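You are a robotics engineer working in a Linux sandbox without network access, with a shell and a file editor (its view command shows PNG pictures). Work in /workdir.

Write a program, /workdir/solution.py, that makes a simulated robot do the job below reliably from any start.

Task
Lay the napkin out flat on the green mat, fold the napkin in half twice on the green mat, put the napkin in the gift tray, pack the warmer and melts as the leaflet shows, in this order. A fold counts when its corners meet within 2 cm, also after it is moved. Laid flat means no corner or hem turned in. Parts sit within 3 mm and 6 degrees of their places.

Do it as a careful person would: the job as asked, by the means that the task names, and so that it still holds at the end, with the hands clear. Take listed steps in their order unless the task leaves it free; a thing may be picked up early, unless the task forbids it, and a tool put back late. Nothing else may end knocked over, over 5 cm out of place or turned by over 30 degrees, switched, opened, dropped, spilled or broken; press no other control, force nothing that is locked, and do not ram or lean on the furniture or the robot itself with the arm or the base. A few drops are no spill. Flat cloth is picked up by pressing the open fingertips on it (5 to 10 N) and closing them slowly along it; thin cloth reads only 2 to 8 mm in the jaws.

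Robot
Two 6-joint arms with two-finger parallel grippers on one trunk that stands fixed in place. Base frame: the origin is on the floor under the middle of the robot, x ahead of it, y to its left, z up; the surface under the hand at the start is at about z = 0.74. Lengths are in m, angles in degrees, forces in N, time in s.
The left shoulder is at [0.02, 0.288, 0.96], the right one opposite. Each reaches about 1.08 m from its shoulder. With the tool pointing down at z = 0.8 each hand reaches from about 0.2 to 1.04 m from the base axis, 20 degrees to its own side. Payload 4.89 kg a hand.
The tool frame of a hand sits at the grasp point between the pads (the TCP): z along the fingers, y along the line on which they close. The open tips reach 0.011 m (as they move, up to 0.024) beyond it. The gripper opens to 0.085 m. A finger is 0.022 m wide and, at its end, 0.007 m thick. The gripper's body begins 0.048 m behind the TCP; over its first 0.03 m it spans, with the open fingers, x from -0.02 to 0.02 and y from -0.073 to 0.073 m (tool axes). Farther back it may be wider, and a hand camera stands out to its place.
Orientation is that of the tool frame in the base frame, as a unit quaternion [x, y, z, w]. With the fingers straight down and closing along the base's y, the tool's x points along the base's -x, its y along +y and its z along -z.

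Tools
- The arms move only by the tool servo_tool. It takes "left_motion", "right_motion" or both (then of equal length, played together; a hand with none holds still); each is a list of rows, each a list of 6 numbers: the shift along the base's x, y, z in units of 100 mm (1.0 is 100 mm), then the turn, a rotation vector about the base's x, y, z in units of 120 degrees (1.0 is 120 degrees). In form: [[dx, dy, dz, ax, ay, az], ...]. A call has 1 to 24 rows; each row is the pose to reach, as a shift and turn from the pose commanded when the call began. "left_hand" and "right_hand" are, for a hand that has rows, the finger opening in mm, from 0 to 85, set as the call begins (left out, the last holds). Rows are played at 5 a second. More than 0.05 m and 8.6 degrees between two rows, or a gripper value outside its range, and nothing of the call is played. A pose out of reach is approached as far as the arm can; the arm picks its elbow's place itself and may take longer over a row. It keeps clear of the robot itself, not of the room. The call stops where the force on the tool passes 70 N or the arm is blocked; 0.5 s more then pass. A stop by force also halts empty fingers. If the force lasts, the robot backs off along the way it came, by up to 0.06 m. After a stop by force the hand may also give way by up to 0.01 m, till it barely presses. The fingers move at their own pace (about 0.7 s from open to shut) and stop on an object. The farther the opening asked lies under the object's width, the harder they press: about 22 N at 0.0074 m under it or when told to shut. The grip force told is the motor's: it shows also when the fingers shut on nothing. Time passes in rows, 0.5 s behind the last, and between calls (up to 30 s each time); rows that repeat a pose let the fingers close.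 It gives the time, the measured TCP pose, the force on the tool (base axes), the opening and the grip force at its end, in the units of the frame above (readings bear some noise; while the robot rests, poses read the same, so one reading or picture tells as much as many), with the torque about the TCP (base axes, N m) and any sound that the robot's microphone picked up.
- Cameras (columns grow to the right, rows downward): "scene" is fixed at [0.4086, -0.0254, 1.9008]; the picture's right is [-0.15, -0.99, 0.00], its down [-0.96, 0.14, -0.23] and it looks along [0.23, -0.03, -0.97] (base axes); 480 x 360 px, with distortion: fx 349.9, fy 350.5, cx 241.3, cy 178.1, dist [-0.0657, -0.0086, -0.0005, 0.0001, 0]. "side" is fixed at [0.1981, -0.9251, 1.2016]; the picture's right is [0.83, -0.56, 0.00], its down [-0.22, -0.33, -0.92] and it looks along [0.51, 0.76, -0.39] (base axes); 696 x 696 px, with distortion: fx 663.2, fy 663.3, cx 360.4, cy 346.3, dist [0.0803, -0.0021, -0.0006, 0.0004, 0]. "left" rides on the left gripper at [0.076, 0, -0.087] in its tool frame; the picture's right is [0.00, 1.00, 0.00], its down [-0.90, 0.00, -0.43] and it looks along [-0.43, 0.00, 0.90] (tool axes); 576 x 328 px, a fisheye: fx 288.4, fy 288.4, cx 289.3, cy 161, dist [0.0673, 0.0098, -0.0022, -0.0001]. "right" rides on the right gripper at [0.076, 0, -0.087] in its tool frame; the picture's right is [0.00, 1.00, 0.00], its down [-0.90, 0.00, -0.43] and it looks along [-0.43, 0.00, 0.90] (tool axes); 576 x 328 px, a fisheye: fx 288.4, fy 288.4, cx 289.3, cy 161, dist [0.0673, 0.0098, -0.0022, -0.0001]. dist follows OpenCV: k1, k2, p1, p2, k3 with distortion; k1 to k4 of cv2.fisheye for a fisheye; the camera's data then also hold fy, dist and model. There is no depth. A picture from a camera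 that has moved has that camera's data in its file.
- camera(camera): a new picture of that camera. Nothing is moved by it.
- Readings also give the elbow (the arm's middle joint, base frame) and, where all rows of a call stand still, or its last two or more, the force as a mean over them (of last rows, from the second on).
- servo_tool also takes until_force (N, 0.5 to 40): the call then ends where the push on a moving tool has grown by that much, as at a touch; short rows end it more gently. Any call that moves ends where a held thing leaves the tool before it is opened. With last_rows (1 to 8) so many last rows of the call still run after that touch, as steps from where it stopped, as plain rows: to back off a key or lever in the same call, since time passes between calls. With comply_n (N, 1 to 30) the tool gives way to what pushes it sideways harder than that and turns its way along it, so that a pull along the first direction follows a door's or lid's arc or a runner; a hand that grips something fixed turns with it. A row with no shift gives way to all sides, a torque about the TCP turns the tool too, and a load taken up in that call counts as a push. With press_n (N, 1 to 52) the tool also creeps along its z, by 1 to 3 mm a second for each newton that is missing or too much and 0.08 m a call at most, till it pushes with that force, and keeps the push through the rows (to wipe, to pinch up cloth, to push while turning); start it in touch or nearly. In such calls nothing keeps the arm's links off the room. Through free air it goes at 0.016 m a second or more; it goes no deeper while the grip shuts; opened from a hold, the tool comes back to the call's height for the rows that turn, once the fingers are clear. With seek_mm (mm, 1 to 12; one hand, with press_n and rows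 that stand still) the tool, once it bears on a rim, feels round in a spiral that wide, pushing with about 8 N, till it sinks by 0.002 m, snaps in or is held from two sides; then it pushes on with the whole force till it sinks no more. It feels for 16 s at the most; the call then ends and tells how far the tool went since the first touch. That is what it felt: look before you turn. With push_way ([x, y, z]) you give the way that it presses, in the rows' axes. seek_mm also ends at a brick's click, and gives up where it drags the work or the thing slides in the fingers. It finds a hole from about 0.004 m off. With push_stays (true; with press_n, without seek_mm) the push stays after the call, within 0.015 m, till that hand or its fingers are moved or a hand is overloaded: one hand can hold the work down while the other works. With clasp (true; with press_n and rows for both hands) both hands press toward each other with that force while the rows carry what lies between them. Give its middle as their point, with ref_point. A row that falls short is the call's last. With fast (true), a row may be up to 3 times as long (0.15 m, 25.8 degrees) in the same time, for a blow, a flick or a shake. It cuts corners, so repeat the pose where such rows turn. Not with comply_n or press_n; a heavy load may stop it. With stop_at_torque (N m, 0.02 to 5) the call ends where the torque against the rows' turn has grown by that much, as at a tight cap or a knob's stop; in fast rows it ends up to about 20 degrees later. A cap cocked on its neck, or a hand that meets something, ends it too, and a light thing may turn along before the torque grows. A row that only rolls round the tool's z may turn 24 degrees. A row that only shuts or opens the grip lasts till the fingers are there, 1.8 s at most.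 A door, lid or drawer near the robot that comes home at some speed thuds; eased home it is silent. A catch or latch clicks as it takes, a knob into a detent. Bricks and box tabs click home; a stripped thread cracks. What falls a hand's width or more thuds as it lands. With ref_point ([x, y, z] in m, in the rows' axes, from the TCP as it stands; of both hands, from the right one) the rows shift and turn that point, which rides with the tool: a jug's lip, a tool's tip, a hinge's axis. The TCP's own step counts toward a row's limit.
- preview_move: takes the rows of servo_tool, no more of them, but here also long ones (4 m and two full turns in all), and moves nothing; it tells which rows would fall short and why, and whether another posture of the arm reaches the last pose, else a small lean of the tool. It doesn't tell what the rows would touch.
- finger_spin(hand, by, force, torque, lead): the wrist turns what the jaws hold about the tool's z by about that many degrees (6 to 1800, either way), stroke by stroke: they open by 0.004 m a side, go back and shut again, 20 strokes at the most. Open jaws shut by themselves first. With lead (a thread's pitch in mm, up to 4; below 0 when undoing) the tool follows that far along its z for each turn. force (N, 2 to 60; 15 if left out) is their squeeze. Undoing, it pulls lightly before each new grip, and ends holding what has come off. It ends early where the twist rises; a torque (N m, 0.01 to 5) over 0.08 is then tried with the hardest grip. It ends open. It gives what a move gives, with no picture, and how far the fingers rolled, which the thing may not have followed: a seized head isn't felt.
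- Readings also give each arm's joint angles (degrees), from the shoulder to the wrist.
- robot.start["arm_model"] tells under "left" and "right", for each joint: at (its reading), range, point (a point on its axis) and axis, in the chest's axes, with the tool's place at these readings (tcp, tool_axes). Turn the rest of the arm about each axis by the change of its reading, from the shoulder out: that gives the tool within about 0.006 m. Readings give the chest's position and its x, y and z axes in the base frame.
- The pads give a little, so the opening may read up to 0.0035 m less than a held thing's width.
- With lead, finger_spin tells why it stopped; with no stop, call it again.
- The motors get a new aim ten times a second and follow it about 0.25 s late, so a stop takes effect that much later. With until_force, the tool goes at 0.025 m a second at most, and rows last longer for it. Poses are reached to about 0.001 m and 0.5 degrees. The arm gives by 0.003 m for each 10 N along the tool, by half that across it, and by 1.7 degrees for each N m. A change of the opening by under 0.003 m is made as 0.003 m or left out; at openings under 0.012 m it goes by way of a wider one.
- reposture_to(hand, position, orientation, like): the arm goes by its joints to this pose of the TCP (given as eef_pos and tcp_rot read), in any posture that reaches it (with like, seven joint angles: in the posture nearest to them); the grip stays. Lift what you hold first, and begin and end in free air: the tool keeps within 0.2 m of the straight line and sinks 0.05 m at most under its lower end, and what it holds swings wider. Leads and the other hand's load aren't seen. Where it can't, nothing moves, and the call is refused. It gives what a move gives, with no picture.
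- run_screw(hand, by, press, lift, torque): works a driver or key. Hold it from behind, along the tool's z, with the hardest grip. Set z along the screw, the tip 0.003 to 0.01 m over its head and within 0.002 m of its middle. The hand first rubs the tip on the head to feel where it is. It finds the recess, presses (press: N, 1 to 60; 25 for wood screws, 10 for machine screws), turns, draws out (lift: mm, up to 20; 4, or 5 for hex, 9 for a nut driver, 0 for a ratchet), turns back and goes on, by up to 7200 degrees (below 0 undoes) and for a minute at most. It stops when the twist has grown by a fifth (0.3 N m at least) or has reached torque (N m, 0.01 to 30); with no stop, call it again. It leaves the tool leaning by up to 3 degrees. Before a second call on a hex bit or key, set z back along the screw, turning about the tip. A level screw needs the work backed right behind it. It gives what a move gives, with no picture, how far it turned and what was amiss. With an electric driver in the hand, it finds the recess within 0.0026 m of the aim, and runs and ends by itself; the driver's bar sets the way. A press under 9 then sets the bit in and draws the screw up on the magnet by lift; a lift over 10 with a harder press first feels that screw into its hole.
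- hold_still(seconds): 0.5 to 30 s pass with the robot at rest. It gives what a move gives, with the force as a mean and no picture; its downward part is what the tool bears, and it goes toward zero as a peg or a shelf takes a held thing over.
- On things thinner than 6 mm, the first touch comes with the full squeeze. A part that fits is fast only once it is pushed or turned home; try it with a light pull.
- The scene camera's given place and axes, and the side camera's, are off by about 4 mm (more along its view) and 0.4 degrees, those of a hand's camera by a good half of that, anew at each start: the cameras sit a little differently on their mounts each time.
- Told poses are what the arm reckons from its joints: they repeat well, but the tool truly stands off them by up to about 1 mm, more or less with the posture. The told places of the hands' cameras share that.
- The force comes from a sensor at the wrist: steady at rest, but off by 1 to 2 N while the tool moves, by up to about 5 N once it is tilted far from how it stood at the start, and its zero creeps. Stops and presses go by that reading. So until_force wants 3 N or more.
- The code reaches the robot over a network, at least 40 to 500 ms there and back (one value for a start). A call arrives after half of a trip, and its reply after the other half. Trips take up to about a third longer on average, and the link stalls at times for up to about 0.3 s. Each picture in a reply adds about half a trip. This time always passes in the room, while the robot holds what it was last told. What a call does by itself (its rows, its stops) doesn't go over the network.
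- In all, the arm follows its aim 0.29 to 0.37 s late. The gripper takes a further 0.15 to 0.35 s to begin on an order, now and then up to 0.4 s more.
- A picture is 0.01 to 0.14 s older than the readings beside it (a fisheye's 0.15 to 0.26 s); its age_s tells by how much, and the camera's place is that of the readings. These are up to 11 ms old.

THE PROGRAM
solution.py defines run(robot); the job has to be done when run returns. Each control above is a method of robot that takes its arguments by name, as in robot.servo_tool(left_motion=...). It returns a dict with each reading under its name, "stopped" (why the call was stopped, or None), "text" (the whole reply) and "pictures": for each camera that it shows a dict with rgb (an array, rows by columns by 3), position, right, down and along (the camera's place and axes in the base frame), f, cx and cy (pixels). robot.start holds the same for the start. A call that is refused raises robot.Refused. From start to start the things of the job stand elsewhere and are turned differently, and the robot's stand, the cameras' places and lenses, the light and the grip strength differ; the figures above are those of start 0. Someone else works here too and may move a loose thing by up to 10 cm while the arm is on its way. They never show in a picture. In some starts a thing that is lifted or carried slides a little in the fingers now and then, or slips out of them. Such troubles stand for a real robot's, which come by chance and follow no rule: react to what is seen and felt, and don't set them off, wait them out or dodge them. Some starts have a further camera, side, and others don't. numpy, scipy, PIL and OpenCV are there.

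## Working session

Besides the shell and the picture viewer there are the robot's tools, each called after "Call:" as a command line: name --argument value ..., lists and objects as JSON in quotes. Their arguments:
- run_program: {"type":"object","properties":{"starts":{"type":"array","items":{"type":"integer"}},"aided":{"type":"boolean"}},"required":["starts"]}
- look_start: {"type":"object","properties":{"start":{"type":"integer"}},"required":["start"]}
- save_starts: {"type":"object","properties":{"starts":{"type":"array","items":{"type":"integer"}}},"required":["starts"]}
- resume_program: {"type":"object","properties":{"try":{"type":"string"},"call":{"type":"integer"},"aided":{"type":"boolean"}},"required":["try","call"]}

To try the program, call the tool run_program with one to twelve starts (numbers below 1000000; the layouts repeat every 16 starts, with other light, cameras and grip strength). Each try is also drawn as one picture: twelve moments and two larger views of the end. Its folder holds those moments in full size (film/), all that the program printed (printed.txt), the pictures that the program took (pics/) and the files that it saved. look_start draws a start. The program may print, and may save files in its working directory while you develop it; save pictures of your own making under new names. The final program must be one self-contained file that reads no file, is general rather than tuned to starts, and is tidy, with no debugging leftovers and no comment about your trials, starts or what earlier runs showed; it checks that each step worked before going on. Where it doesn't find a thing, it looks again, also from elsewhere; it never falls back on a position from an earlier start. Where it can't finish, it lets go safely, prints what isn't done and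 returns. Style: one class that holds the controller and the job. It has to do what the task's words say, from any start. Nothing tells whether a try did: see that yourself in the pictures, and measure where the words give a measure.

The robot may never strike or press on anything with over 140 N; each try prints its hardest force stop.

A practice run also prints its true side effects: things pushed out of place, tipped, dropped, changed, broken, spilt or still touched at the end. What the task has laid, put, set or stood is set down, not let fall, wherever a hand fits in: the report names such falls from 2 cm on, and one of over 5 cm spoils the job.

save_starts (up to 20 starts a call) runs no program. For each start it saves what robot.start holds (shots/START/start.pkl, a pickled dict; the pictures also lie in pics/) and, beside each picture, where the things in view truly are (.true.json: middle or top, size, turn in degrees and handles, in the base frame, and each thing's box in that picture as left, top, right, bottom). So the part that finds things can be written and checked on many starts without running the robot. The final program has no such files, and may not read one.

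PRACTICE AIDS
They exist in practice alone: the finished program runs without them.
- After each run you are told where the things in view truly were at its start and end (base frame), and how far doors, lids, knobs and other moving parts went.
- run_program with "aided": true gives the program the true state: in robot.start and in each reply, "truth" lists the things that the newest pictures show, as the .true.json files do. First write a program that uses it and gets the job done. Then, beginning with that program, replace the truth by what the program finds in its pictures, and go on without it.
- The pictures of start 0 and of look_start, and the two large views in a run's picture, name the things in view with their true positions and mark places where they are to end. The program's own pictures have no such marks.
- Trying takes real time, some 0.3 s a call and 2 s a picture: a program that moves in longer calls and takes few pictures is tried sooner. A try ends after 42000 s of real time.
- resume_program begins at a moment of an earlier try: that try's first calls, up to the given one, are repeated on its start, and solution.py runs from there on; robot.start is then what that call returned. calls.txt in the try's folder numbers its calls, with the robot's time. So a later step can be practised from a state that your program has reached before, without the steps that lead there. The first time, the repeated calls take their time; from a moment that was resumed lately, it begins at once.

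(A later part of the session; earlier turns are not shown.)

```bash
cd /workdir && cat src/d_cloth.py
```

```text
    # ------------------------------------------------------------------ handling the napkin

    def on_mat(self, x, y):
        return self.mat + (x, y)

    def park(self, hand):
        return self.aim(hand, self.on_mat(-0.12, 0.27) if hand == "left" else self.on_mat(-0.17, -0.44), 1.0)

    def survey(self):
        """A picture of the whole mat from the left hand, the right one out of the way."""
        self.go({"left": [self.raised("left", 0.86), self.aim("left", self.on_mat(-0.11, 0.02), 1.17)],
                 "right": [self.raised("right", 0.86), self.park("right")]}, grip=dict.fromkeys(HANDS, 85))
        return self.look("left")

    def right_view(self):
        """Look at the near half of the mat with the right hand, while the left one holds the napkin."""
        self.go({"right": [self.raised("right", 0.86), self.aim("right", self.on_mat(-0.19, -0.12), 1.02, 30)]},
                grip={"right": 85})
        return self.see_cloth(self.look("right"))

    def fingers(self, hand, xy, up, yaw, lean=(0.0, 0.0), opening=0.0):
        """The pose with the fingertips over xy and their lowest corner `up` above the mat."""
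        pose = self.aim(hand, xy, TABLE + up, yaw, lean, finger_reach(opening))
        return pose + np.abs(self.attitude(pose).as_matrix()[2, :2]) @ (0.011, opening / 2 + 0.007) * UP

    def pinch_pose(self, hand, xy, up, yaw):
        """Fingertips level over xy; to reach, the hand leans along its heading and turns outward."""
        out = heading(xy - ARM_AXIS[hand])
        for share in np.linspace(0.0, 1.0, 10):
            way = yaw + share * wrap(out - yaw, 180)
            for slant in np.arange(0, 14 + 20 * share, 2) * np.sign(unit(way) @ unit(out)):
                pose = self.placed(xy, TABLE + up + 0.011 * abs(np.sin(np.radians(slant))), way, slant * unit(way), TIP)
                if self.reaches(hand, pose + 0.07 * UP):
                    return pose
        return pose

    def awkward(self, hand, xy, inward):
        """From 0 up: how badly a hand gets at a place, for its reach and for the leaflet."""
        pose = self.pinch_pose(hand, xy, 0.0, inward)
        by_leaflet = xy[0] > self.mat[0] + 0.17 and xy[1] < self.mat[1] - 0.1
        return abs(wrap(pose[3] - inward, 180)) / 30 + norm(pose[4:]) / 40 + 2 * by_leaflet

    def hover(self, spots, turn=0.0, opening=38):
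        """Open the jaws over spots of the napkin. spots: hand -> (xy, way in which the cloth will leave).

        turn is how far the hands will have to turn afterwards.
        """
        poses = {}
        for hand, (xy, inward) in spots.items():
            facing = self.facing(hand, xy)
            options = [facing + wrap(inward + flip - facing) for flip in (0, 180)]
            yaw = min(options, key=lambda yaw: max(abs(yaw - facing), abs(yaw + turn - facing), 160))
            poses[hand] = [self.raised(hand, 0.85), self.pinch_pose(hand, xy, 0.075, yaw)]
        return not self.go(poses, grip=dict.fromkeys(spots, opening))

    def nip(self, spots, force=6):
        """From hovering, press the open fingertips on the spots and shut them. Returns the hands that got nothing."""
        yaws = {hand: self.pose(hand)[3] + wrap(inward - self.pose(hand)[3], 180) for hand, (_, inward) in spots.items()}
        self.go({hand: self.pinch_pose(hand, xy, 0.005, yaws[hand]) for hand, (xy, _) in spots.items()}, speed=0.15)
        self.bear_down(spots, force)
        self.stay(spots, grip=0, press_n=force)
        for hand, (_, inward) in spots.items():
            self.twist[hand] = inward - self.pose(hand)[3]
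        return self.empty(spots)

    def pinch(self, targets, inset, turn=0.0, corner=True, press=6):
        """Pinch the napkin up at points of its outline. targets: hand -> (point, way into the napkin)."""
        for deeper, opening, force in ((0.0, 38, press), (0.008, 47, 9)):
            spots = {hand: (point + inset * unit(inward), inward) for hand, (point, inward) in targets.items()}
            if not self.hover(spots, turn, opening):
                return False
            for hand, (point, inward) in targets.items():
                cloth = self.see_cloth(self.look(hand))
                near = np.zeros((0, 2)) if cloth is None else cloth["outline"][norm(cloth["outline"] - point) < 0.028]
                if len(near) < 8:
                    return False
                point = near[np.argmin(near @ unit(inward) if corner else norm(near - point))]
                spots[hand] = (point + (inset + deeper) * unit(inward), inward)
            targets = {hand: targets[hand] for hand in self.nip(spots, force)}
            if not targets:
                return True
            self.let_go(targets)
        return False

    def bear_down(self, hands, force):
        for _ in range(4):
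            self.stay(hands, 3, press_n=force)
            if all(self.now[hand + "_ft_force"][2] > 0.7 * force for hand in hands):
                break

    def holds(self, hand, thinnest=0.0003):
        return thinnest < self.width(hand) < 0.018 and self.now[hand + "_grasp_force"] > 1.2

    def empty(self, hands):
        """The hands that have shut on next to nothing, once their fingers have come to rest."""
        if any(self.now[hand + "_grasp_force"] < 5 for hand in hands):
            self.stay(hands)
        return [hand for hand in hands if not self.holds(hand, 0.0011)]

    def holding(self, hand, xy, up, inward):
        """A pose with the fingertips `up` over xy and the held cloth leaving them along inward."""
        now = self.pose(hand)[3]
        aside = 200 * max(xy[1] - 0.24, 0.0) * (hand == "right")
        return self.aim(hand, xy, TABLE + up, now + wrap(inward - self.twist[hand] - now), (0.0, aside), TIP)

    def abreast(self, middle, up, way, span, splay=45):
        """Poses for both hands on one edge of the napkin, which lies square to way."""
        side = 1 if -135 < wrap(way) <= 45 else -1
        return {hand: self.holding(hand, middle + sign * span / 2 * unit(way + 90), up, way - sign * splay)
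                for hand, sign in (("left", side), ("right", -side))}

    def carry(self, stations, speed=0.22):
        """Take the napkin through stations; tells whether the hands still hold it."""
        stopped = self.go({hand: [station[hand] for station in stations] for hand in stations[0]}, speed=speed)
        return not stopped and all(self.holds(hand) for hand in stations[0])

    def grip_point(self, hand):
        pose = self.pose(hand)
        return pose[:3] + self.attitude(pose).apply([0.0, 0.0, TIP])

    def grip_middle(self):
        return (self.grip_point("left")[:2] + self.grip_point("right")[:2]) / 2

    def span(self):
        return norm(self.grip_point("left")[:2] - self.grip_point("right")[:2])

    def tension(self):
        across = unit(heading(self.grip_point("left") - self.grip_point("right")))
        return (np.array(self.now["right_ft_force"]) - self.now["left_ft_force"])[:2] @ across / 2

    def tauten(self, station, span, most, step):
        """Move the hands apart until the cloth between them pulls. station: span -> poses. Returns the span then."""
        while self.tension() < 0.8 and span < most:
            span = min(span + step, most)
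            if not self.carry([station(span)]):
                return None
        return span

    def let_go(self, hands):
        self.stay(hands, grip=36)
        self.go({hand: self.raised(hand, 0.85) for hand in hands})

    def smooth_corners(self):
        """Open the jaws on the held corners and stroke those outward."""
        self.bear_down(HANDS, 3)
        self.stay(HANDS, grip=30, press_n=3)
        poses = {hand: self.pose(hand) for hand in HANDS}
        self.go({hand: pose - np.pad(0.02 * unit(pose[3] + self.twist[hand]), (0, 4)) for hand, pose in poses.items()},
                0.03, press_n=3)
        self.go({hand: self.raised(hand, 0.85) for hand in HANDS})

    def abandon(self):
        """Lay whatever is still held down on the mat."""
        lifted = [hand for hand in HANDS if self.holds(hand) and self.pose(hand)[2] > TABLE + 0.08]
        others = [hand for hand in HANDS if hand not in lifted]
        if others:
            self.let_go(others)
        if lifted:
            poses = {hand: self.pose(hand) for hand in lifted}
            middle = np.mean([pose[:2] for pose in poses.values()], 0) + (0.03, 0.1) * np.array(lifted == ["right"])
            if others:
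                self.go({others[0]: [self.raised(others[0], 0.9), self.park(others[0])]})
            self.go({hand: [self.raised(hand, TABLE + 0.4)]
                     + [self.aim(hand, pose[:2] - middle + self.on_mat(x, 0.02), TABLE + up, pose[3])
                        for x, up in ((-0.18, 0.4), (0.08, 0.04))] for hand, pose in poses.items()})
            self.let_go(lifted)

    # ------------------------------------------------------------------ spreading the napkin

    def trail(self, cloth, tip, peel):
        """Hang the napkin by a tip in front of the table and draw it back over the edge.

        Its lowest corner is wiped out straight and ends nearest to the robot.
        To peel layers apart, the pinch is firm and well inside the tip, where it takes the top one alone.
        """
        inward, fill = self.inward_at(cloth, tip)
        facing = self.facing("left", self.mat)
        yaw = facing + wrap(inward - facing)
        turn = min((wrap(-160 - inward) + more for more in (-360, 0, 360)),
                   key=lambda turn: min(max(abs(yaw + flip - facing), abs(yaw + flip + turn - facing), 160)
                                        for flip in (-180, 0, 180)) + abs(turn) / 1000)
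        self.note("tip", cloth, [tip])
        inset = 0.062 if peel else INSET if fill > 0.2 else 0.034
        if not self.pinch({"left": (tip, inward)}, inset, turn, press=9 if peel else 6):
            return False
        yaw = self.pose("left")[3]

        def at(xy, up, share=1.0):
            return {"left": self.aim("left", xy, TABLE + up, yaw + share * turn, ahead=TIP)}

        brink = self.on_mat(-0.35, -0.1)
        return (self.carry([at(tip + 0.04 * unit(inward), 0.15, 0.0), at(self.on_mat(-0.1, -0.04), 0.47, 0.0)])
                and self.carry([at(brink, 0.47), at(brink, 0.21)])
                and self.carry([at(self.on_mat(-0.15, -0.08), 0.2), at(self.on_mat(0.11, 0.04), 0.09),
                                at(self.on_mat(0.23, 0.12), 0.015)]))

    def open_up(self, cloth, folded=False):
        """From any heap, or from a poor fold, to a napkin that lies roughly square."""
        def bluntness(point):
            inward, fill = self.inward_at(cloth, point)
            return fill + 0.1 * self.awkward("left", point, inward) + 0.3 * sum(norm(point - old) < 0.04 for old in self.tips_tried)

        tip = self.corners(cloth)[3]["tip"] if folded else min(cloth["outline"][::4], key=bluntness)
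        self.tips_tried.append(tip)
        self.hems_tried = []
        length = 0.0
        for attempt in range(6):
            peel = length < 0.37 and attempt in (2, 4) or folded and attempt == 0
            if not self.trail(cloth, tip, peel):
                return False
            cloth, grip = self.right_view(), self.grip_point("left")[:2]
            if cloth is None:
                return False
            tip = cloth["outline"][np.argmax(norm(cloth["outline"] - grip))]
            length = norm(tip - grip)
            self.note(f"trail L={length:.3f}{'p' * peel}", cloth, [tip])
            if length > 0.4 and not peel:
                break
            self.let_go(["left"])
            self.go({"right": self.park("right")})
        else:
            return False

        ring = cloth["outline"][np.abs(norm(cloth["outline"] - tip) - 0.095) < 0.002]
        hem = ring[np.argmin(ring @ unit(heading(grip - tip) + 90))]
        if not self.pinch({"right": (hem, self.inward_at(cloth, hem, 0.03)[0])}, 0.015, corner=False):
            return False
        span = self.span() - 0.005

        def at(x, up):
            return self.abreast(self.on_mat(x, span / 2 - 0.14), up, 0, span, splay=80)

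        if not (self.carry([{hand: self.raised(hand, 0.9) for hand in HANDS}, at(-0.1, 0.31)])
                and self.carry([at(-0.34, 0.31), at(-0.34, 0.19)])
                and self.carry([at(-0.17, 0.18), at(0.07, 0.04), at(0.11, 0.012)])):
            return False
        line = heading(self.grip_point("left") - self.grip_point("right"))
        self.let_go(["right"])
        cloth, grip = self.right_view(), self.grip_point("left")[:2]
        if cloth is None:
            return False
        tip = cloth["outline"][np.argmax(cloth["outline"] @ unit(line + 90))]
        self.note(f"corner d={norm(tip - grip):.3f}", cloth, [tip])
        return (0.22 < norm(tip - grip) < 0.35 and self.pinch({"right": (tip, self.inward_at(cloth, tip)[0])}, INSET)
                and self.lay(0, min(self.span(), 0.275)))

    def lay(self, way, span):
        """With two neighbouring corners held, hang the napkin and lay it out along x."""
        high = self.on_mat(-0.03, 0.0)
        if not self.carry([{hand: self.raised(hand, 0.86) for hand in HANDS}, self.abreast(high, 0.34, way, span)]):
            return False
        span = self.tauten(lambda wide: self.abreast(high, 0.34, way, wide), span, NAPKIN + 0.003 - 1.41 * INSET, 0.007)
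        if span is None:
            return False
        self.note(f"hang span {span:.3f}", side=True)

        def at(x, up):
            return self.abreast(self.on_mat(x, 0.0 if way else 0.02), up, way, span)

        if way:
            laid = (self.carry([at(-0.34, 0.34), at(-0.34, 0.24)])
                    and self.carry([at(-0.15, 0.22), at(0.075, 0.05), at(0.115, 0.008)]))
        else:
            laid = (self.carry([at(0.17, 0.315)])
                    and self.carry([at(0.15, 0.29), at(0.06, 0.245), at(-0.15, 0.04), at(-0.172, 0.006)]))
        if laid:
            self.smooth_corners()
        return laid

    @staticmethod
    def hem_targets(corners, first):
        """Which hand takes which end of the hem that runs from the corner `first` to the next one."""
        one, other = corners[first]["tip"], corners[(first + 1) % 4]["tip"]
        way = heading(other - one) + 90
        ends = [(one, way - 45), (other, way + 45)]
        return dict(zip(HANDS, ends[::-1] if first in (1, 2) else ends))

    def spread(self, cloth):
        """One step toward a flat napkin: lay it again by its best hem, or open it up from a tip."""
        corners, (sides, _) = self.corners(cloth), self.measure(cloth)

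        def doubt(first):
            targets = self.hem_targets(corners, first).items()
            return (min(corners[first]["flaw"], 2) + min(corners[(first + 1) % 4]["flaw"], 2)
                    + abs(sides[first] - NAPKIN) / 0.03 + (3.0, 0.0, 1.0, 1.5)[first] + 0.7 * self.hems_tried.count(first)
                    + sum(self.awkward(hand, point + 0.03 * unit(inward), inward) for hand, (point, inward) in targets))

        first = min(range(4), key=doubt)
        if cloth["area"] > 0.062 and sides[first] > 0.24 and len(self.hems_tried) < (4 if cloth["area"] > 0.1 else 3):
            self.hems_tried.append(first)
            self.w("hem", first, [round(doubt(k), 1) for k in range(4)])
            return (self.pinch(self.hem_targets(corners, first), INSET, 90 * (first % 2))
                    and self.lay(180 * (first in (1, 2)), min(self.span(), 0.29)))
        return self.open_up(cloth)

    # ------------------------------------------------------------------ folding and stowing the napkin

    def drape(self, cloth):
        """The first fold: pinch both ends of the middle line, let the halves hang together and draw them down."""
        corners = self.corners(cloth)
        hems = {"left": corners[2:], "right": corners[:2]}

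        def spots():
            far, near = (np.mean([corner["tip"] for corner in hems[hand]], 0) for hand in HANDS)
            line = heading(near - far)
            return {"left": (far + 0.02 * unit(line), line), "right": (near - 0.02 * unit(line), line + 180)}

        if not self.hover(spots()):
            return False
        for hand in HANDS:
            seen = self.see_cloth(self.look(hand))
            hems[hand] = [seen and self.corner_near(seen, corner["tip"], corner["inward"], 0.025) for corner in hems[hand]]
            if not all(hems[hand]):
                return False
        if max(norm(old["tip"] - new["tip"]) for old, new in zip(corners, hems["right"] + hems["left"])) > 0.012:
            self.note("raised corner")
            return self.spread(self.see_cloth(self.survey()) or cloth)
        self.note("tips " + str([np.round((k["tip"] - self.mat) * 1000).astype(int).tolist() for h in HANDS for k in hems[h]]))
        if self.nip(spots()):
            return False
        start, span = self.grip_middle(), self.span() + 0.004
        goal = self.on_mat(-0.025, np.interp(self.mat[1], [0.15, 0.25], [-0.1, -0.13]))

        def at(origin, left, up, wide=None):
            return self.abreast(origin + (0.0, left), up, -90, wide or span, splay=90)

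        if not self.carry([at(start, 0.0, 0.06, self.span()), at(start, 0.0, 0.19), at(goal, 0.215, 0.19)], 0.15):
            return False
        span = self.tauten(lambda wide: at(goal, 0.215, 0.19, wide), span, span + 0.016, 0.004)
        self.note(f"hang {span}", side=True)
        if span is None or not self.carry([at(goal, 0.205, 0.16), at(goal, 0.135, 0.135), at(goal, 0.09, 0.1),
                                           at(goal, 0.0, 0.011)], 0.14):
            return False
        self.stay(HANDS, grip=24)
        self.carry([at(goal, -0.04, 0.009), at(goal, -0.045, 0.09)], 0.12)
        return True

    def side_by_side(self, middle, up, line, span, tilt=0.0, opening=0.0, apart=(0.0, 0.0)):
        """Poses for both hands on a line from left to right, their jaws closing across it and tilted ahead.

        The wrists lean apart by two angles. To keep a tilt, a hand that would fall short leans along the line.
        """
        poses = {}
        for hand, side, yaw, least in zip(HANDS, (-1, 1), (line, line + 180), apart):
            for pitch in least + np.arange(0, 22 if tilt else 1, 2):
                lean = tilt * unit(line + 90) + pitch * unit(yaw)
                poses[hand] = self.fingers(hand, middle + side * span / 2 * unit(line), up, yaw, lean, opening)
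                if np.allclose(poses[hand][4:], lean):
                    break
        return poses

    def ends_seen(self, ends, inward):
        """The left and the right end of an edge again, each from the hand that is over it. None if not there."""
        across, found = unit(heading(ends[1] - ends[0])), []
        for hand, end, side in zip(HANDS, ends, (1, -1)):
            cloth, ways = self.see_cloth(self.look(hand)), np.array([side * across, unit(inward)])
            if not (cloth and self.corner_near(cloth, end, heading(ways.sum(0)), 0.028)):
                self.note("ends None " + hand, cloth, [end])
                return None
            found.append(self.square_corner(cloth, end, ways))
        self.note("ends " + str(np.round((np.array([*ends, *found]) - self.mat) * 1000, 1).tolist()))
        return np.array(found)

    def with_inner_fingers_still(self, opening, **options):
        """Change the opening of both hands so that the fingers on the napkin's side keep their place."""
        inward = unit(heading(self.grip_point("right") - self.grip_point("left")) + 90)
        for hand in HANDS:
            options[hand + "_motion"] = [[*(5 * (self.width(hand) - max(opening, 0.004)) * inward).tolist(), 0.0, 0.0, 0.0, 0.0]]
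            options[hand + "_hand"] = 1000 * opening
        self.call("servo_tool", **options)

    def sweep(self, cloth, openings, tilt, inset, span):
        """Pin the napkin with one finger of each hand and sweep all layers of its near edge up against that finger.

        The left hand stands `inset` from the edge's left end. Returns where the two ends lay, or None.
        """
        ends = np.array([corner["tip"] for corner in self.corners(cloth)[:2]])

        def at(up):
            line = heading(ends[1] - ends[0])
            middle = ends[0] + (inset + span / 2) * unit(line) + (openings[0] / 2 - 0.008) * unit(line + 90)
            return self.side_by_side(middle, up, line, span, tilt, openings[0])

        if self.go({hand: [self.raised(hand, 0.86), pose] for hand, pose in at(0.05).items()},
                   grip=dict.fromkeys(HANDS, 1000 * openings[0])):
            return None
        ends = self.ends_seen(ends, heading(ends[1] - ends[0]) + 90)
        if ends is None or self.go(at(0.003), 0.15):
            return None
        self.bear_down(HANDS, 5)
        for opening in [*openings[1:], 0.0]:
            self.with_inner_fingers_still(opening, press_n=5)
        self.stay(HANDS, 3)
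        empty = self.empty(HANDS)
        self.note(f"swept {self.width('left')} {self.width('right')}", shot=True)
        return None if empty else ends

    def turn_over(self, cloth):
        """The second fold: carry the near end over to the far one and brush its hems out.

        They are laid a little beyond the far hems, since the top layers draw back on the way to the tray.
        """
        far = np.array([corner["tip"] for corner in self.corners(cloth)[:1:-1]])
        near = self.sweep(cloth, [0.044], 3, 0.018, 0.134)
        if near is None:
            return False
        start, span, line = self.grip_middle(), self.span(), heading(near[1] - near[0])
        from_left = (start - near[0]) @ unit(line)

        def lifted(ahead, up):
            return self.side_by_side(start + ahead * unit(line + 90), up, line, span)

        def landed(ahead, up, opening=0.0, wider=0.0):
            way = heading(far[1] - far[0])
            middle = far[0] + from_left * unit(way) + (ahead - HEM_HELD) * unit(way + 90)
            return self.side_by_side(middle, up, way, span + wider, 0.0, opening)

        if not self.carry([lifted(0.01, 0.025), lifted(0.04, 0.06), lifted(0.09, 0.095)], 0.16):
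            return False
        below = self.see_cloth(self.look("left"))
        self.note("lifted", below)
        if below is not None and (((below["outline"] - near[0]) @ unit(line + 90)) < 0.045).sum() > 40:
            self.carry([lifted(0.04, 0.06), lifted(0.01, 0.025), lifted(0.0, 0.008)], 0.16)
            return False
        for stations in ([(-0.11, 0.098), (-0.06, 0.063)], [(-0.031, 0.034)]):
            if not self.carry([landed(*station) for station in stations], 0.12):
                return False
            again = self.ends_seen(far, heading(far[1] - far[0]) - 90)
            far = far if again is None else again
        if not self.carry([landed(0.0, 0.013)], 0.06):
            return False
        self.note("down", shot=True)
        self.go(landed(0.0, 0.013, 0.044), grip=dict.fromkeys(HANDS, 44))
        self.note("opened", shot=True)
        for behind, wider in ((0.006, 0.0), (0.016, 0.012)):
            if wider:
                self.go(landed(behind, 0.032, 0.044, wider), 0.15)
            self.go({hand: [landed(ahead, up, 0.044, wider)[hand] for ahead, up in ((behind, 0.007), (0.055, 0.005))]
                     for hand in HANDS}, 0.06)
            self.bear_down(HANDS, 3)
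            self.go(landed(0.055, 0.032, 0.044, wider), 0.12)
            self.note("brushed", shot=True)
        return True

    def stow(self, cloth):
        """Take the folded napkin by its last fold, swing it toward the tray and draw it over the rim into the bay."""
        ends = self.sweep(cloth, np.linspace(FOLD_HELD + 0.008, 0.016, 4), 2.3, 0.016, 0.142)
        if ends is None:
            return False
        start, span, line = self.grip_middle(), self.span(), heading(ends[1] - ends[0])
        square = np.degrees(self.tray[5])

        def held(middle, up, way, share=1.0):
            return self.side_by_side(middle, up, way, span - 0.006 * share, apart=(13 * share, 5.5 * share))

        def swung(turn):
            way = (self.on_tray(BAY + 0.004, 0.22) - start) * (unit(turn)[1], 1 - unit(turn)[0])
            return held(start + way, 0.01, line + (square - line) * turn / 90, np.clip(turn / 60 - 0.25, 0, 1))

        def over_bay(left, up):
            return held(self.on_tray(BAY + 0.004, left), up, square)

        if not self.carry([swung(turn) for turn in range(0, 91, 15)], 0.1):
            return False
        self.note(f"swung {self.width('left')} {self.width('right')}", side=True)
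        end = FOLD_HELD - NAPKIN / 4 - 0.008
        if not self.carry([over_bay(0.145, 0.054), over_bay(0.06, 0.054)], 0.1):
            return False
        self.note("over", side=True)
        if not self.carry([over_bay(end + 0.02, 0.036), over_bay(end, 0.024)], 0.08):
            return False
        self.note("landed", side=True, shot=True)
        for opening in (0.028, FOLD_HELD - 0.008):
            self.with_inner_fingers_still(opening, press_n=3)
        self.note("unpleated", shot=True)
        self.go({hand: self.pose(hand) + 0.09 * UP for hand in HANDS}, 0.12)
        return True

    def stagger_on_mat(self, cloth):
        corners = self.corners(cloth)
        pic = self.view(corners[3]["tip"] - (0.01, 0.06), 0.94, -90, "left")
        return self.stagger(pic, np.mean([corner["tip"] for corner in corners], 0), TABLE + 0.003, corners[3]["inward"])

    def stagger_in_tray(self):
        """The stagger of the stowed napkin, seen aslant from its open end; endless if it is not within the bay."""
        bay, turn = self.on_tray(BAY, 0.0), np.degrees(self.tray[5])
        self.go({"left": self.park("left"), "right": self.raised("right", 0.95)}, grip={"right": 85})
        self.stagger(self.view(self.on_tray(BAY - 0.02, 0.01), 0.96, -90), bay, BAY_FLOOR + 0.002, turn - 45)  #D
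        pic = self.view(self.on_tray(BAY - 0.02, 0.12), 0.95, -90)
        xy = grid(bay, 0.17, 0.17, CELL)
        cloth = xy[largest(self.napkin_mask(pic, xy, BAY_FLOOR + 0.006))]
        farthest = np.abs((cloth - bay) @ np.column_stack([unit(turn), unit(turn + 90)])).max(initial=0.0)
        self.note(f"stowed {farthest:.3f}")
        return self.stagger(pic, bay, BAY_FLOOR + 0.002, turn - 45) if farthest < 0.122 else np.inf

    def fetch(self):
        """Find the napkin where it is off the mat and bring it back."""
        self.go({"left": [self.raised("left", 0.9), self.park("left")]})
        for pic in self.overviews():
            xy = grid(self.on_mat(-0.05, -0.35), 0.24, 0.35, CELL)
            depth = ndimage.distance_transform_edt(self.napkin_mask(pic, xy, TABLE + 0.025)) * CELL
            if depth.max() > 0.025:
                break
        else:
            return False
        spot = xy.reshape(-1, 2)[np.argmax(depth)]
        self.move(self.raised("right", 0.95), self.pinch_pose("right", spot, 0.08, 0), opening=0.05)
        self.move(self.pinch_pose("right", spot, 0.0, 0), speed=0.025, until_force=4)
        self.bear_down(["right"], 8)
        self.stay(["right"], grip=0, press_n=8)
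        if not self.empty(["right"]):
            self.move(self.raised("right", 0.9))
        self.abandon()
        return True
```

```bash
cd /workdir && cat src/a_head.py src/b_motion.py src/c_cloth_vision.py
```

```text
"""Spread, fold and pack a napkin, then pack a melt warmer and its wax melts into a gift tray."""
from collections import namedtuple
from functools import partial

import cv2
import numpy as np
from scipy import ndimage, optimize
from scipy.spatial.transform import Rotation

HANDS = ("left", "right")
TABLE = 0.74
SHOULDER_Z = 0.96
ARM_AXIS = {"left": np.array([0.06, 0.42]), "right": np.array([0.06, -0.42])}
WRIST_TURN = 173.0     # how far a hand turns either way from the plane of its arm
TIP = 0.023            # how far nearly shut fingertips reach beyond the TCP
MAT = 0.44
NAPKIN = 0.335
INSET = 0.027          # how far from its tip a corner is pinched
PATIENCE = 1200.0      # the clock time up to which a fold that is not neat is done again
NAPKIN_TIME = 1700.0   # the clock time after which the napkin is given up
CELL = 0.0015          # metres per pixel in top views of the mat
HEM_HELD = 0.028       # how far short of the far hem the fingers land in the second fold
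FOLD_HELD = 0.062      # how much of the last fold is in the jaws on the way to the tray


def unit(degrees):
    return np.array([np.cos(np.radians(degrees)), np.sin(np.radians(degrees))])


def heading(v):
    return float(np.degrees(np.arctan2(v[1], v[0])))


def wrap(degrees, period=360.0):
    return (degrees + period / 2) % period - period / 2


def norm(v):
    return np.linalg.norm(v, axis=-1)


def disc(radius):
    size = 2 * int(round(radius)) + 1
    return cv2.getStructuringElement(cv2.MORPH_ELLIPSE, (size, size))


def project(pic, points):
    """Pixels at which a picture shows points of the base frame."""
    d = np.asarray(points, float) - pic["position"]
    x, y, z = d @ pic["right"], d @ pic["down"], d @ pic["along"]
    k = pic.get("dist", np.zeros(5))
    if pic.get("model") == "fisheye":
        r = np.maximum(np.hypot(x, y), 1e-9)
        t = np.arctan2(r, z)
        s = t * np.polyval([k[3], k[2], k[1], k[0], 1.0], t * t) / r
        u, v = x * s, y * s
    else:
        a, b = x / np.maximum(z, 1e-3), y / np.maximum(z, 1e-3)
        r2 = np.minimum(a * a + b * b, 1.5)
        s = np.polyval([k[4], k[1], k[0], 1.0], r2)
        u = a * s + 2 * k[2] * a * b + k[3] * (r2 + 2 * a * a)
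        v = b * s + k[2] * (r2 + 2 * b * b) + 2 * k[3] * a * b
    return np.stack([u * pic["f"] + pic["cx"], v * pic.get("fy", pic["f"]) + pic["cy"]], -1)


def grid(centre, half_x, half_y, cell):
    """The x and y of every pixel of a top view; rows run along x, columns along y."""
    xs = centre[0] + np.arange(-round(half_x / cell), round(half_x / cell) + 1) * cell
    ys = centre[1] + np.arange(-round(half_y / cell), round(half_y / cell) + 1) * cell
    return np.stack(np.meshgrid(xs, ys, indexing="ij"), -1)


def top_view(pic, xy, z):
    """The picture's colours on the level z, and which of them the camera really sees."""
    uv = project(pic, np.concatenate([xy, np.full(xy.shape[:-1] + (1,), z)], -1)).astype(np.float32)
    seen = cv2.remap(pic["free"], uv[..., 0], uv[..., 1], cv2.INTER_LINEAR) == 255
    rgb = cv2.remap(np.ascontiguousarray(pic["rgb"]), uv[..., 0], uv[..., 1], cv2.INTER_LINEAR)
    return rgb.astype(np.float32), seen


def tints(rgb):
    """Red over green and green over blue, as logarithms: they hardly change with shade."""
    logs = np.log(rgb + 8.0)
    return logs[..., 0] - logs[..., 1], logs[..., 1] - logs[..., 2]


def terracotta(rgb):
    """Which pixels have the napkin's colour, also where the red is overexposed."""
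    red, yellow = tints(rgb)
    return (red > np.interp(rgb[..., 0], [235, 252], [0.4, 0.3])) & (red > 0.75 * yellow)


def largest(mask, weight=None):
    labels, count = ndimage.label(mask)
    if not count:
        return np.zeros(mask.shape, bool)
    sizes = ndimage.sum(mask if weight is None else weight, labels, np.arange(1, count + 1))
    return labels == 1 + np.argmax(sizes)


class GiftPacker:
    """The controller and the job.

    A pose is [x, y, z, yaw, lean x, lean y]. Yaw is the heading of the hand: its camera trails
    and its jaws close across it. Lean is the level way in which the fingers point, in degrees.
    """

    def __init__(self, robot):
        self.robot = robot
        self.now = robot.start
        self.mat = None
        self.twist = {}
        self.tips_tried = []
        self.hems_tried = []
        self.camera_errors = {}
        self.tray = None
        self.loose = {}
        self.packed = []
        self.doubts = []

    # ------------------------------------------------------------------ motion

    @staticmethod
    def attitude(pose):
        lean = Rotation.from_rotvec([pose[5], -pose[4], 0.0], degrees=True)
        return lean * Rotation.from_euler("yz", [180.0, pose[3]], degrees=True)

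    @staticmethod
    def facing(hand, xy):
        """The heading of the arm's plane when the hand is over xy."""
        out = xy - ARM_AXIS[hand]
        offset = np.degrees(np.arcsin(min(0.134 / norm(out), 1.0)))
        return heading(out) + (offset if hand == "left" else -offset)

    def pose(self, hand):
        place, turn = np.array(self.now[hand + "_eef_pos"]), Rotation.from_quat(self.now[hand + "_tcp_rot"])
        along = turn.apply([0.0, 0.0, 1.0])
        lean = along[:2] / max(norm(along[:2]), 1e-9) * np.degrees(np.arccos(np.clip(-along[2], -1, 1)))
        upright = Rotation.from_rotvec([-lean[1], lean[0], 0.0], degrees=True) * turn
        about = self.facing(hand, place[:2]) + self.now[hand + "_joint angles"][-1] * (1 if hand == "left" else -1)
        return np.array([*place, about + wrap(heading(upright.apply([-1.0, 0.0, 0.0])) - about), *lean])

    def width(self, hand):
        return self.now[hand + "_width"]

    def reaches(self, hand, pose):
        along = self.attitude(pose).apply([0.0, 0.0, 1.0])
        wrist = np.asarray(pose[:3]) - 0.242 * along
        out = wrist[:2] - ARM_AXIS[hand]
        pitch = np.arctan2(along[:2] @ out / norm(out), -along[2])
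        radius = np.sqrt(max(out @ out - 0.134 ** 2, 0.0))
        return np.hypot(radius - 0.1 * np.cos(pitch), wrist[2] - 0.1 * np.sin(pitch) - SHOULDER_Z) < 0.802

    def placed(self, xy, z, yaw, lean, ahead=0.0):
        """The pose that puts the point `ahead` of the TCP at xy and z."""
        pose = np.array([*xy, z, yaw, *lean])
        pose[:3] -= self.attitude(pose).apply([0.0, 0.0, ahead])
        return pose

    def aim(self, hand, xy, z, yaw=0.0, lean=(0.0, 0.0), ahead=0.0):
        """Like placed, but where the arm would fall short the hand leans outward as needed."""
        facing, out = self.facing(hand, xy), unit(heading(xy - ARM_AXIS[hand]))
        yaw = np.clip(yaw, facing - WRIST_TURN, facing + WRIST_TURN)
        for more in range(0, 62, 2):
            pose = self.placed(xy, z, yaw, np.asarray(lean) + more * out, ahead)
            if self.reaches(hand, pose):
                break
        return pose

    def raised(self, hand, z):
        pose = self.pose(hand)
        return self.aim(hand, pose[:2], max(z, pose[2]), pose[3], pose[4:])

    def call(self, name, **arguments):
        self.now = getattr(self.robot, name)(**arguments)
        return self.now["stopped"]

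    def go(self, paths, speed=0.24, grip=None, **options):
        """Take the hands through lists of poses together. Returns why the move stopped, or None."""
        paths = {hand: [self.pose(hand), *np.atleast_2d(path)] for hand, path in paths.items()}
        count = max(len(path) for path in paths.values())
        paths = {hand: np.array(path + path[-1:] * (count - len(path))) for hand, path in paths.items()}
        spans = np.full(count - 1, 1e-3)
        for path in paths.values():
            turns = Rotation.concatenate([self.attitude(pose) for pose in path])
            steps = np.diff(path, axis=0)
            angles = np.maximum(np.degrees((turns[1:] * turns[:-1].inv()).magnitude()), norm(steps[:, 3:]))
            spans = np.maximum(spans, np.maximum(norm(steps[:, :3]) / speed, angles / 40.0))
        knots = np.concatenate([[0.0], np.cumsum(spans)])
        pace = np.ones(int(np.ceil(knots[-1] / 0.2)) + (knots[-1] > 0.3))
        pace[[0, -1]] = 0.5
        times = np.cumsum(pace) / pace.sum() * knots[-1]
        poses = {hand: np.array([np.interp(times, knots, column) for column in path.T]).T
                 for hand, path in paths.items()}
        origin = {hand: path[0] for hand, path in paths.items()}
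        for part in np.array_split(np.arange(len(times)), -(-len(times) // 24)):
            arguments = dict(options)
            for hand in paths:
                back = self.attitude(origin[hand]).inv()
                arguments[hand + "_motion"] = [
                    [*((pose[:3] - origin[hand][:3]) * 10).tolist(),
                     *((self.attitude(pose) * back).as_rotvec(degrees=True) / 120).tolist()]
                    for pose in poses[hand][part]]
                if grip and hand in grip:
                    arguments[hand + "_hand"] = float(grip[hand])
                origin[hand] = poses[hand][part[-1]]
            if self.call("servo_tool", **arguments):
                return self.now["stopped"]
        short = max(norm(self.pose(hand)[:3] - path[-1, :3]) for hand, path in paths.items())
        return "fell short" if short > 0.015 else None

    def stay(self, hands, rows=1, grip=None, **options):
        """Rows that stand still: to open, shut or press."""
        for hand in hands:
            options[hand + "_motion"] = [[0.0] * 6] * rows
            if grip is not None:
                options[hand + "_hand"] = float(grip)
        return self.call("servo_tool", **options)

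    def look(self, camera):
        return self.unmasked(camera, self.robot.camera(camera=camera)["pictures"][camera])

    def unmasked(self, camera, pic):
        """The picture with "free" added: the pixels that the camera's own fingers do not cover."""
        free = np.full(pic["rgb"].shape[:2], 255, np.uint8)
        if camera in HANDS:
            pose, half = self.pose(camera), self.width(camera) / 2
            tip = 0.027 - 0.014 * (half / 0.0425) ** 3
            for side in (-1, 1):
                for x, ys, zs in ((0.013, (-0.003, 0.011), (-0.03, tip)), (0.018, (0.0, 0.018), (-0.04, tip - 0.022)),
                                  (0.022, (-0.006, 0.034), (-0.06, tip - 0.036))):
                    box = [(sx * x, side * (half + y), z) for sx in (-1, 1) for y in ys for z in zs]
                    pixels = project(pic, pose[:3] + self.attitude(pose).apply(box))
                    cv2.fillConvexPoly(free, cv2.convexHull(pixels.astype(np.int32)), 0)
        lab = cv2.cvtColor(np.asarray(pic["rgb"], np.float32) / 255, cv2.COLOR_RGB2Lab) * np.float32([0.7, 1, 1])
        pic = dict(pic, free=free, lab=cv2.GaussianBlur(lab, (0, 0), 0.7))
        return nudged(pic, self.camera_errors[camera]) if camera in self.camera_errors else pic

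    # ------------------------------------------------------------------ seeing the mat and the napkin

    @staticmethod
    def spot_mat(pics):
        """The middle of the green square, from pictures that may each show only part of it."""
        cell = 0.004
        xy = grid((0.7, 0.1), 0.55, 0.7, cell)
        votes = np.zeros(xy.shape[:2], np.float32)
        for pic in pics:
            rgb, seen = top_view(pic, xy, TABLE)
            red, yellow = tints(cv2.GaussianBlur(rgb, (0, 0), 1.0))
            green = seen & (red < -0.1) & (yellow > 0.22)
            votes += cv2.morphologyEx(green.astype(np.uint8), cv2.MORPH_OPEN, disc(2))
        side = int(round(MAT / cell)) | 1
        inside = cv2.boxFilter(np.minimum(votes, 1.0), -1, (side, side), borderType=cv2.BORDER_CONSTANT)
        if inside.max() < 0.3:
            return None
        return xy[inside > inside.max() - 0.002].mean(0)

    @staticmethod
    def napkin_mask(pic, xy, z):
        """Where the level z shows the napkin's terracotta, with the stripes between."""
        rgb, seen = top_view(pic, xy, z)
        rgb = cv2.GaussianBlur(rgb, (0, 0), 0.8)
        strong = seen & terracotta(rgb) & (rgb[..., 0] > 45)
        return cv2.morphologyEx(strong.astype(np.uint8), cv2.MORPH_CLOSE, disc(5)) > 0

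    def see_cloth(self, pic):
        """The napkin as seen from above: its mask, its area and its outline."""
        xy = grid(self.mat + (0.07, 0.08), 0.30, 0.31, CELL)
        rgb, seen = top_view(pic, xy, TABLE + 0.003)
        rgb = cv2.GaussianBlur(rgb, (0, 0), 0.8)
        red = tints(rgb)[0]
        on_mat = seen & (np.abs(xy - self.mat).max(-1) < MAT / 2 - 0.009)
        green = on_mat & (red < -0.08)
        if green.sum() < 500:
            return None
        mat_red, mat_light = np.median(red[green]), np.median(rgb[..., 1][green])
        strong = seen & (terracotta(rgb) | on_mat & (red > 0.22)) & (rgb[..., 0] > 0.3 * mat_light)
        pale = on_mat & (red > 0.2 * mat_red) & ((rgb[..., 0] > 0.95 * mat_light) | (red > 0.25))
        strong = cv2.morphologyEx(strong.astype(np.uint8), cv2.MORPH_CLOSE, disc(5)) > 0
        mask = cv2.morphologyEx((strong | pale).astype(np.uint8), cv2.MORPH_OPEN, disc(1)) > 0
        labels, count = ndimage.label(mask)
        sizes = ndimage.sum(strong & on_mat, labels, np.arange(count + 1)) * CELL ** 2
        mask = ndimage.binary_fill_holes(mask & (sizes > 0.0003)[labels])
        rim = mask & ~ndimage.binary_erosion(mask) & ndimage.binary_erosion(seen, iterations=3)
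        if rim.sum() < 20:
            return None
        return {"xy": xy, "rgb": rgb, "mask": mask, "area": mask.sum() * CELL ** 2, "outline": xy[rim]}

    @staticmethod
    def inward_at(cloth, point, radius=0.045):
        """The way from a point of the outline into the napkin, and how much of a disc there it fills."""
        near = cloth["xy"][cloth["mask"]] - point
        near = near[norm(near) < radius]
        if not len(near):
            return 0.0, 0.0
        return heading(near.mean(0)), len(near) * CELL ** 2 / (np.pi * radius ** 2)

    @staticmethod
    def edges_round(outline, tip, inward, nearest, farthest):
        """The angle between the two edges at some distance from a tip, and the point where they would meet."""
        ring = outline[(norm(outline - tip) > nearest) & (norm(outline - tip) < farthest)]
        across = (ring - tip) @ unit(inward + 90)
        edges = []
        for points in (ring[across > 0], ring[across <= 0]):
            if len(points) < 8:
                return 0.0, tip
            middle = points.mean(0)
            way = np.linalg.svd(points - middle, full_matrices=False)[2][0]
            edges.append((middle, way * np.sign(way @ (middle - tip))))
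        (first, one), (second, other) = edges
        angle = abs(wrap(heading(one) - heading(other)))
        if not 30 < angle < 150:
            return angle, tip
        return angle, first + one * np.linalg.solve(np.column_stack([one, -other]), second - first)[0]

    def corner_near(self, cloth, place, inward, within):
        """The tip of the outline near a place, and how far it is from being a plain square corner."""
        outline = cloth["outline"]
        near = outline[norm(outline - place) < within]
        if len(near) < 8:
            return None
        tip = near[np.argmin(near @ unit(inward))]
        angle = self.edges_round(outline, tip, inward, 0.008, 0.04)[0]
        wide, apex = self.edges_round(outline, tip, inward, 0.04, 0.11)
        cut = (tip - apex) @ unit(inward)
        flaw = max((angle - 90) / 24, (90 - angle) / 42, abs(wide - 90) / 16, cut / 0.011, norm(tip - apex) / 0.018)
        return {"tip": tip, "inward": inward, "flaw": flaw}

    @staticmethod
    def square_corner(cloth, tip, ways):
        """Where two edges meet that run along ways from about a tip; the tip itself if they are not seen."""
        for within in (0.025, 0.012):
            local = (cloth["outline"] - tip) @ ways.T
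            edges = [local[(np.abs(local[:, 1 - k] - 0.026) < 0.016) & (np.abs(local[:, k]) < within), k] for k in (0, 1)]
            if min(map(len, edges)) < 8:
                break
            tip = tip + [np.median(edge) for edge in edges] @ ways
        return tip

    def corners(self, cloth):
        """The four corners of a napkin that lies roughly square, counterclockwise from the near left one."""
        turn = wrap(cv2.minAreaRect(cloth["outline"].astype(np.float32) * 1000)[2], 90)
        return [self.corner_near(cloth, self.mat, inward, 1.0) for inward in turn - 45 + 90 * np.arange(4)]

    def measure(self, cloth):
        """The lengths of the four sides, and how far the outline strays from them."""
        tips = np.array([corner["tip"] for corner in self.corners(cloth)])
        sides = np.roll(tips, -1, 0) - tips
        inside = np.min([(cloth["outline"] - tip) @ unit(heading(side) + 90) for tip, side in zip(tips, sides)], 0)
        return norm(sides), np.abs(inside).max()

    def unflatness(self, cloth):
        """How far the napkin is from lying flat on the mat. Up to 1 is good, as with the next two measures."""
        corners, (sides, stray) = self.corners(cloth), self.measure(cloth)
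        if max(np.abs(corner["tip"] - self.mat).max() for corner in corners) > MAT / 2:
            return np.inf
        return max(max(corner["flaw"] for corner in corners) / 1.35, (NAPKIN - sides.min()) / 0.019, stray / 0.012,
                   (1 - cloth["area"] / NAPKIN ** 2) / 0.09)

    def misfold(self, cloth, times):
        """How far the outline is from that of a napkin folded so many times, its open corners to the left."""
        corners, (sides, stray) = self.corners(cloth), self.measure(cloth)
        if times == 2:
            return max(np.abs(sides - 0.163).max() / 0.015, stray / 0.014)
        return max(np.abs(sides - [0.165, 0.335, 0.165, 0.333]).max() / 0.012, stray / 0.012,
                   corners[0]["flaw"], corners[3]["flaw"])

    def stagger(self, pic, centre, z, inward):
        """How far the layers of the twice folded napkin are from covering each other.

        A hem that lies short of those below shows as a dark line or a stripe within the outline.
        inward is the way into the napkin from its four corners.
        """
        xy = grid(centre, 0.15, 0.15, 0.001)
        rgb, seen = top_view(pic, xy, z)
        rgb = cv2.GaussianBlur(rgb, (0, 0), 0.8)
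        red, yellow = tints(rgb)
        dyed = seen & (red > 0.5) & (red > 0.75 * yellow)
        dyed &= largest(cv2.morphologyEx(np.uint8(dyed), cv2.MORPH_CLOSE, disc(9)))
        if dyed.sum() < 12000:
            return np.inf
        stripes = (seen & (red > 0.0) & (red < 0.35) & (yellow < np.median(yellow[dyed]) - 0.21)
                   & (rgb[..., 0] > 0.8 * np.median(rgb[..., 0][dyed])) & (cv2.dilate(np.uint8(dyed), disc(9)) > 0))
        mask = cv2.morphologyEx(cv2.morphologyEx(np.uint8(dyed | stripes), cv2.MORPH_CLOSE, disc(4)), cv2.MORPH_OPEN, disc(4))
        mask = cv2.fillConvexPoly(np.zeros_like(mask), cv2.convexHull(cv2.findNonZero(mask)), 1) > 0
        plain = np.float32(ndimage.binary_erosion(dyed, iterations=2))
        light = np.log(rgb[..., 0] + rgb[..., 1] + 10) * plain
        around, here = (cv2.GaussianBlur(light, (0, 0), blur) / (cv2.GaussianBlur(plain, (0, 0), blur) + 1e-6)
                        for blur in (2.5, 0.7))
        lines = ndimage.label((around - here > 0.035) & (plain > 0), np.ones((3, 3)))[0]
        hems = (lines > 0) & (np.bincount(lines.ravel()) >= 15)[lines]
        depth = ndimage.distance_transform_edt(mask) * 0.001
        out = norm(xy - xy[mask][np.argmin(xy[mask] @ unit(inward))])
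        short = max(depth[hems & (out < 0.055)].max(initial=0.0), depth[stripes & (out < 0.06)].max(initial=0.0) - 0.007)
        creases = (hems & (depth > 0.04) & (out < 0.15)).sum()
        longest = max(cv2.minAreaRect(np.float32(xy[mask]) * 1000)[1]) / 1000
        self.note(f"stagger short {short * 1000:.0f} creases {creases} longest {longest * 1000:.0f} at {np.round((xy[out == 0][0] - self.mat) * 1000)}")
        return max(short / 0.018, creases / 130, (longest - NAPKIN / 2) / 0.018)
```

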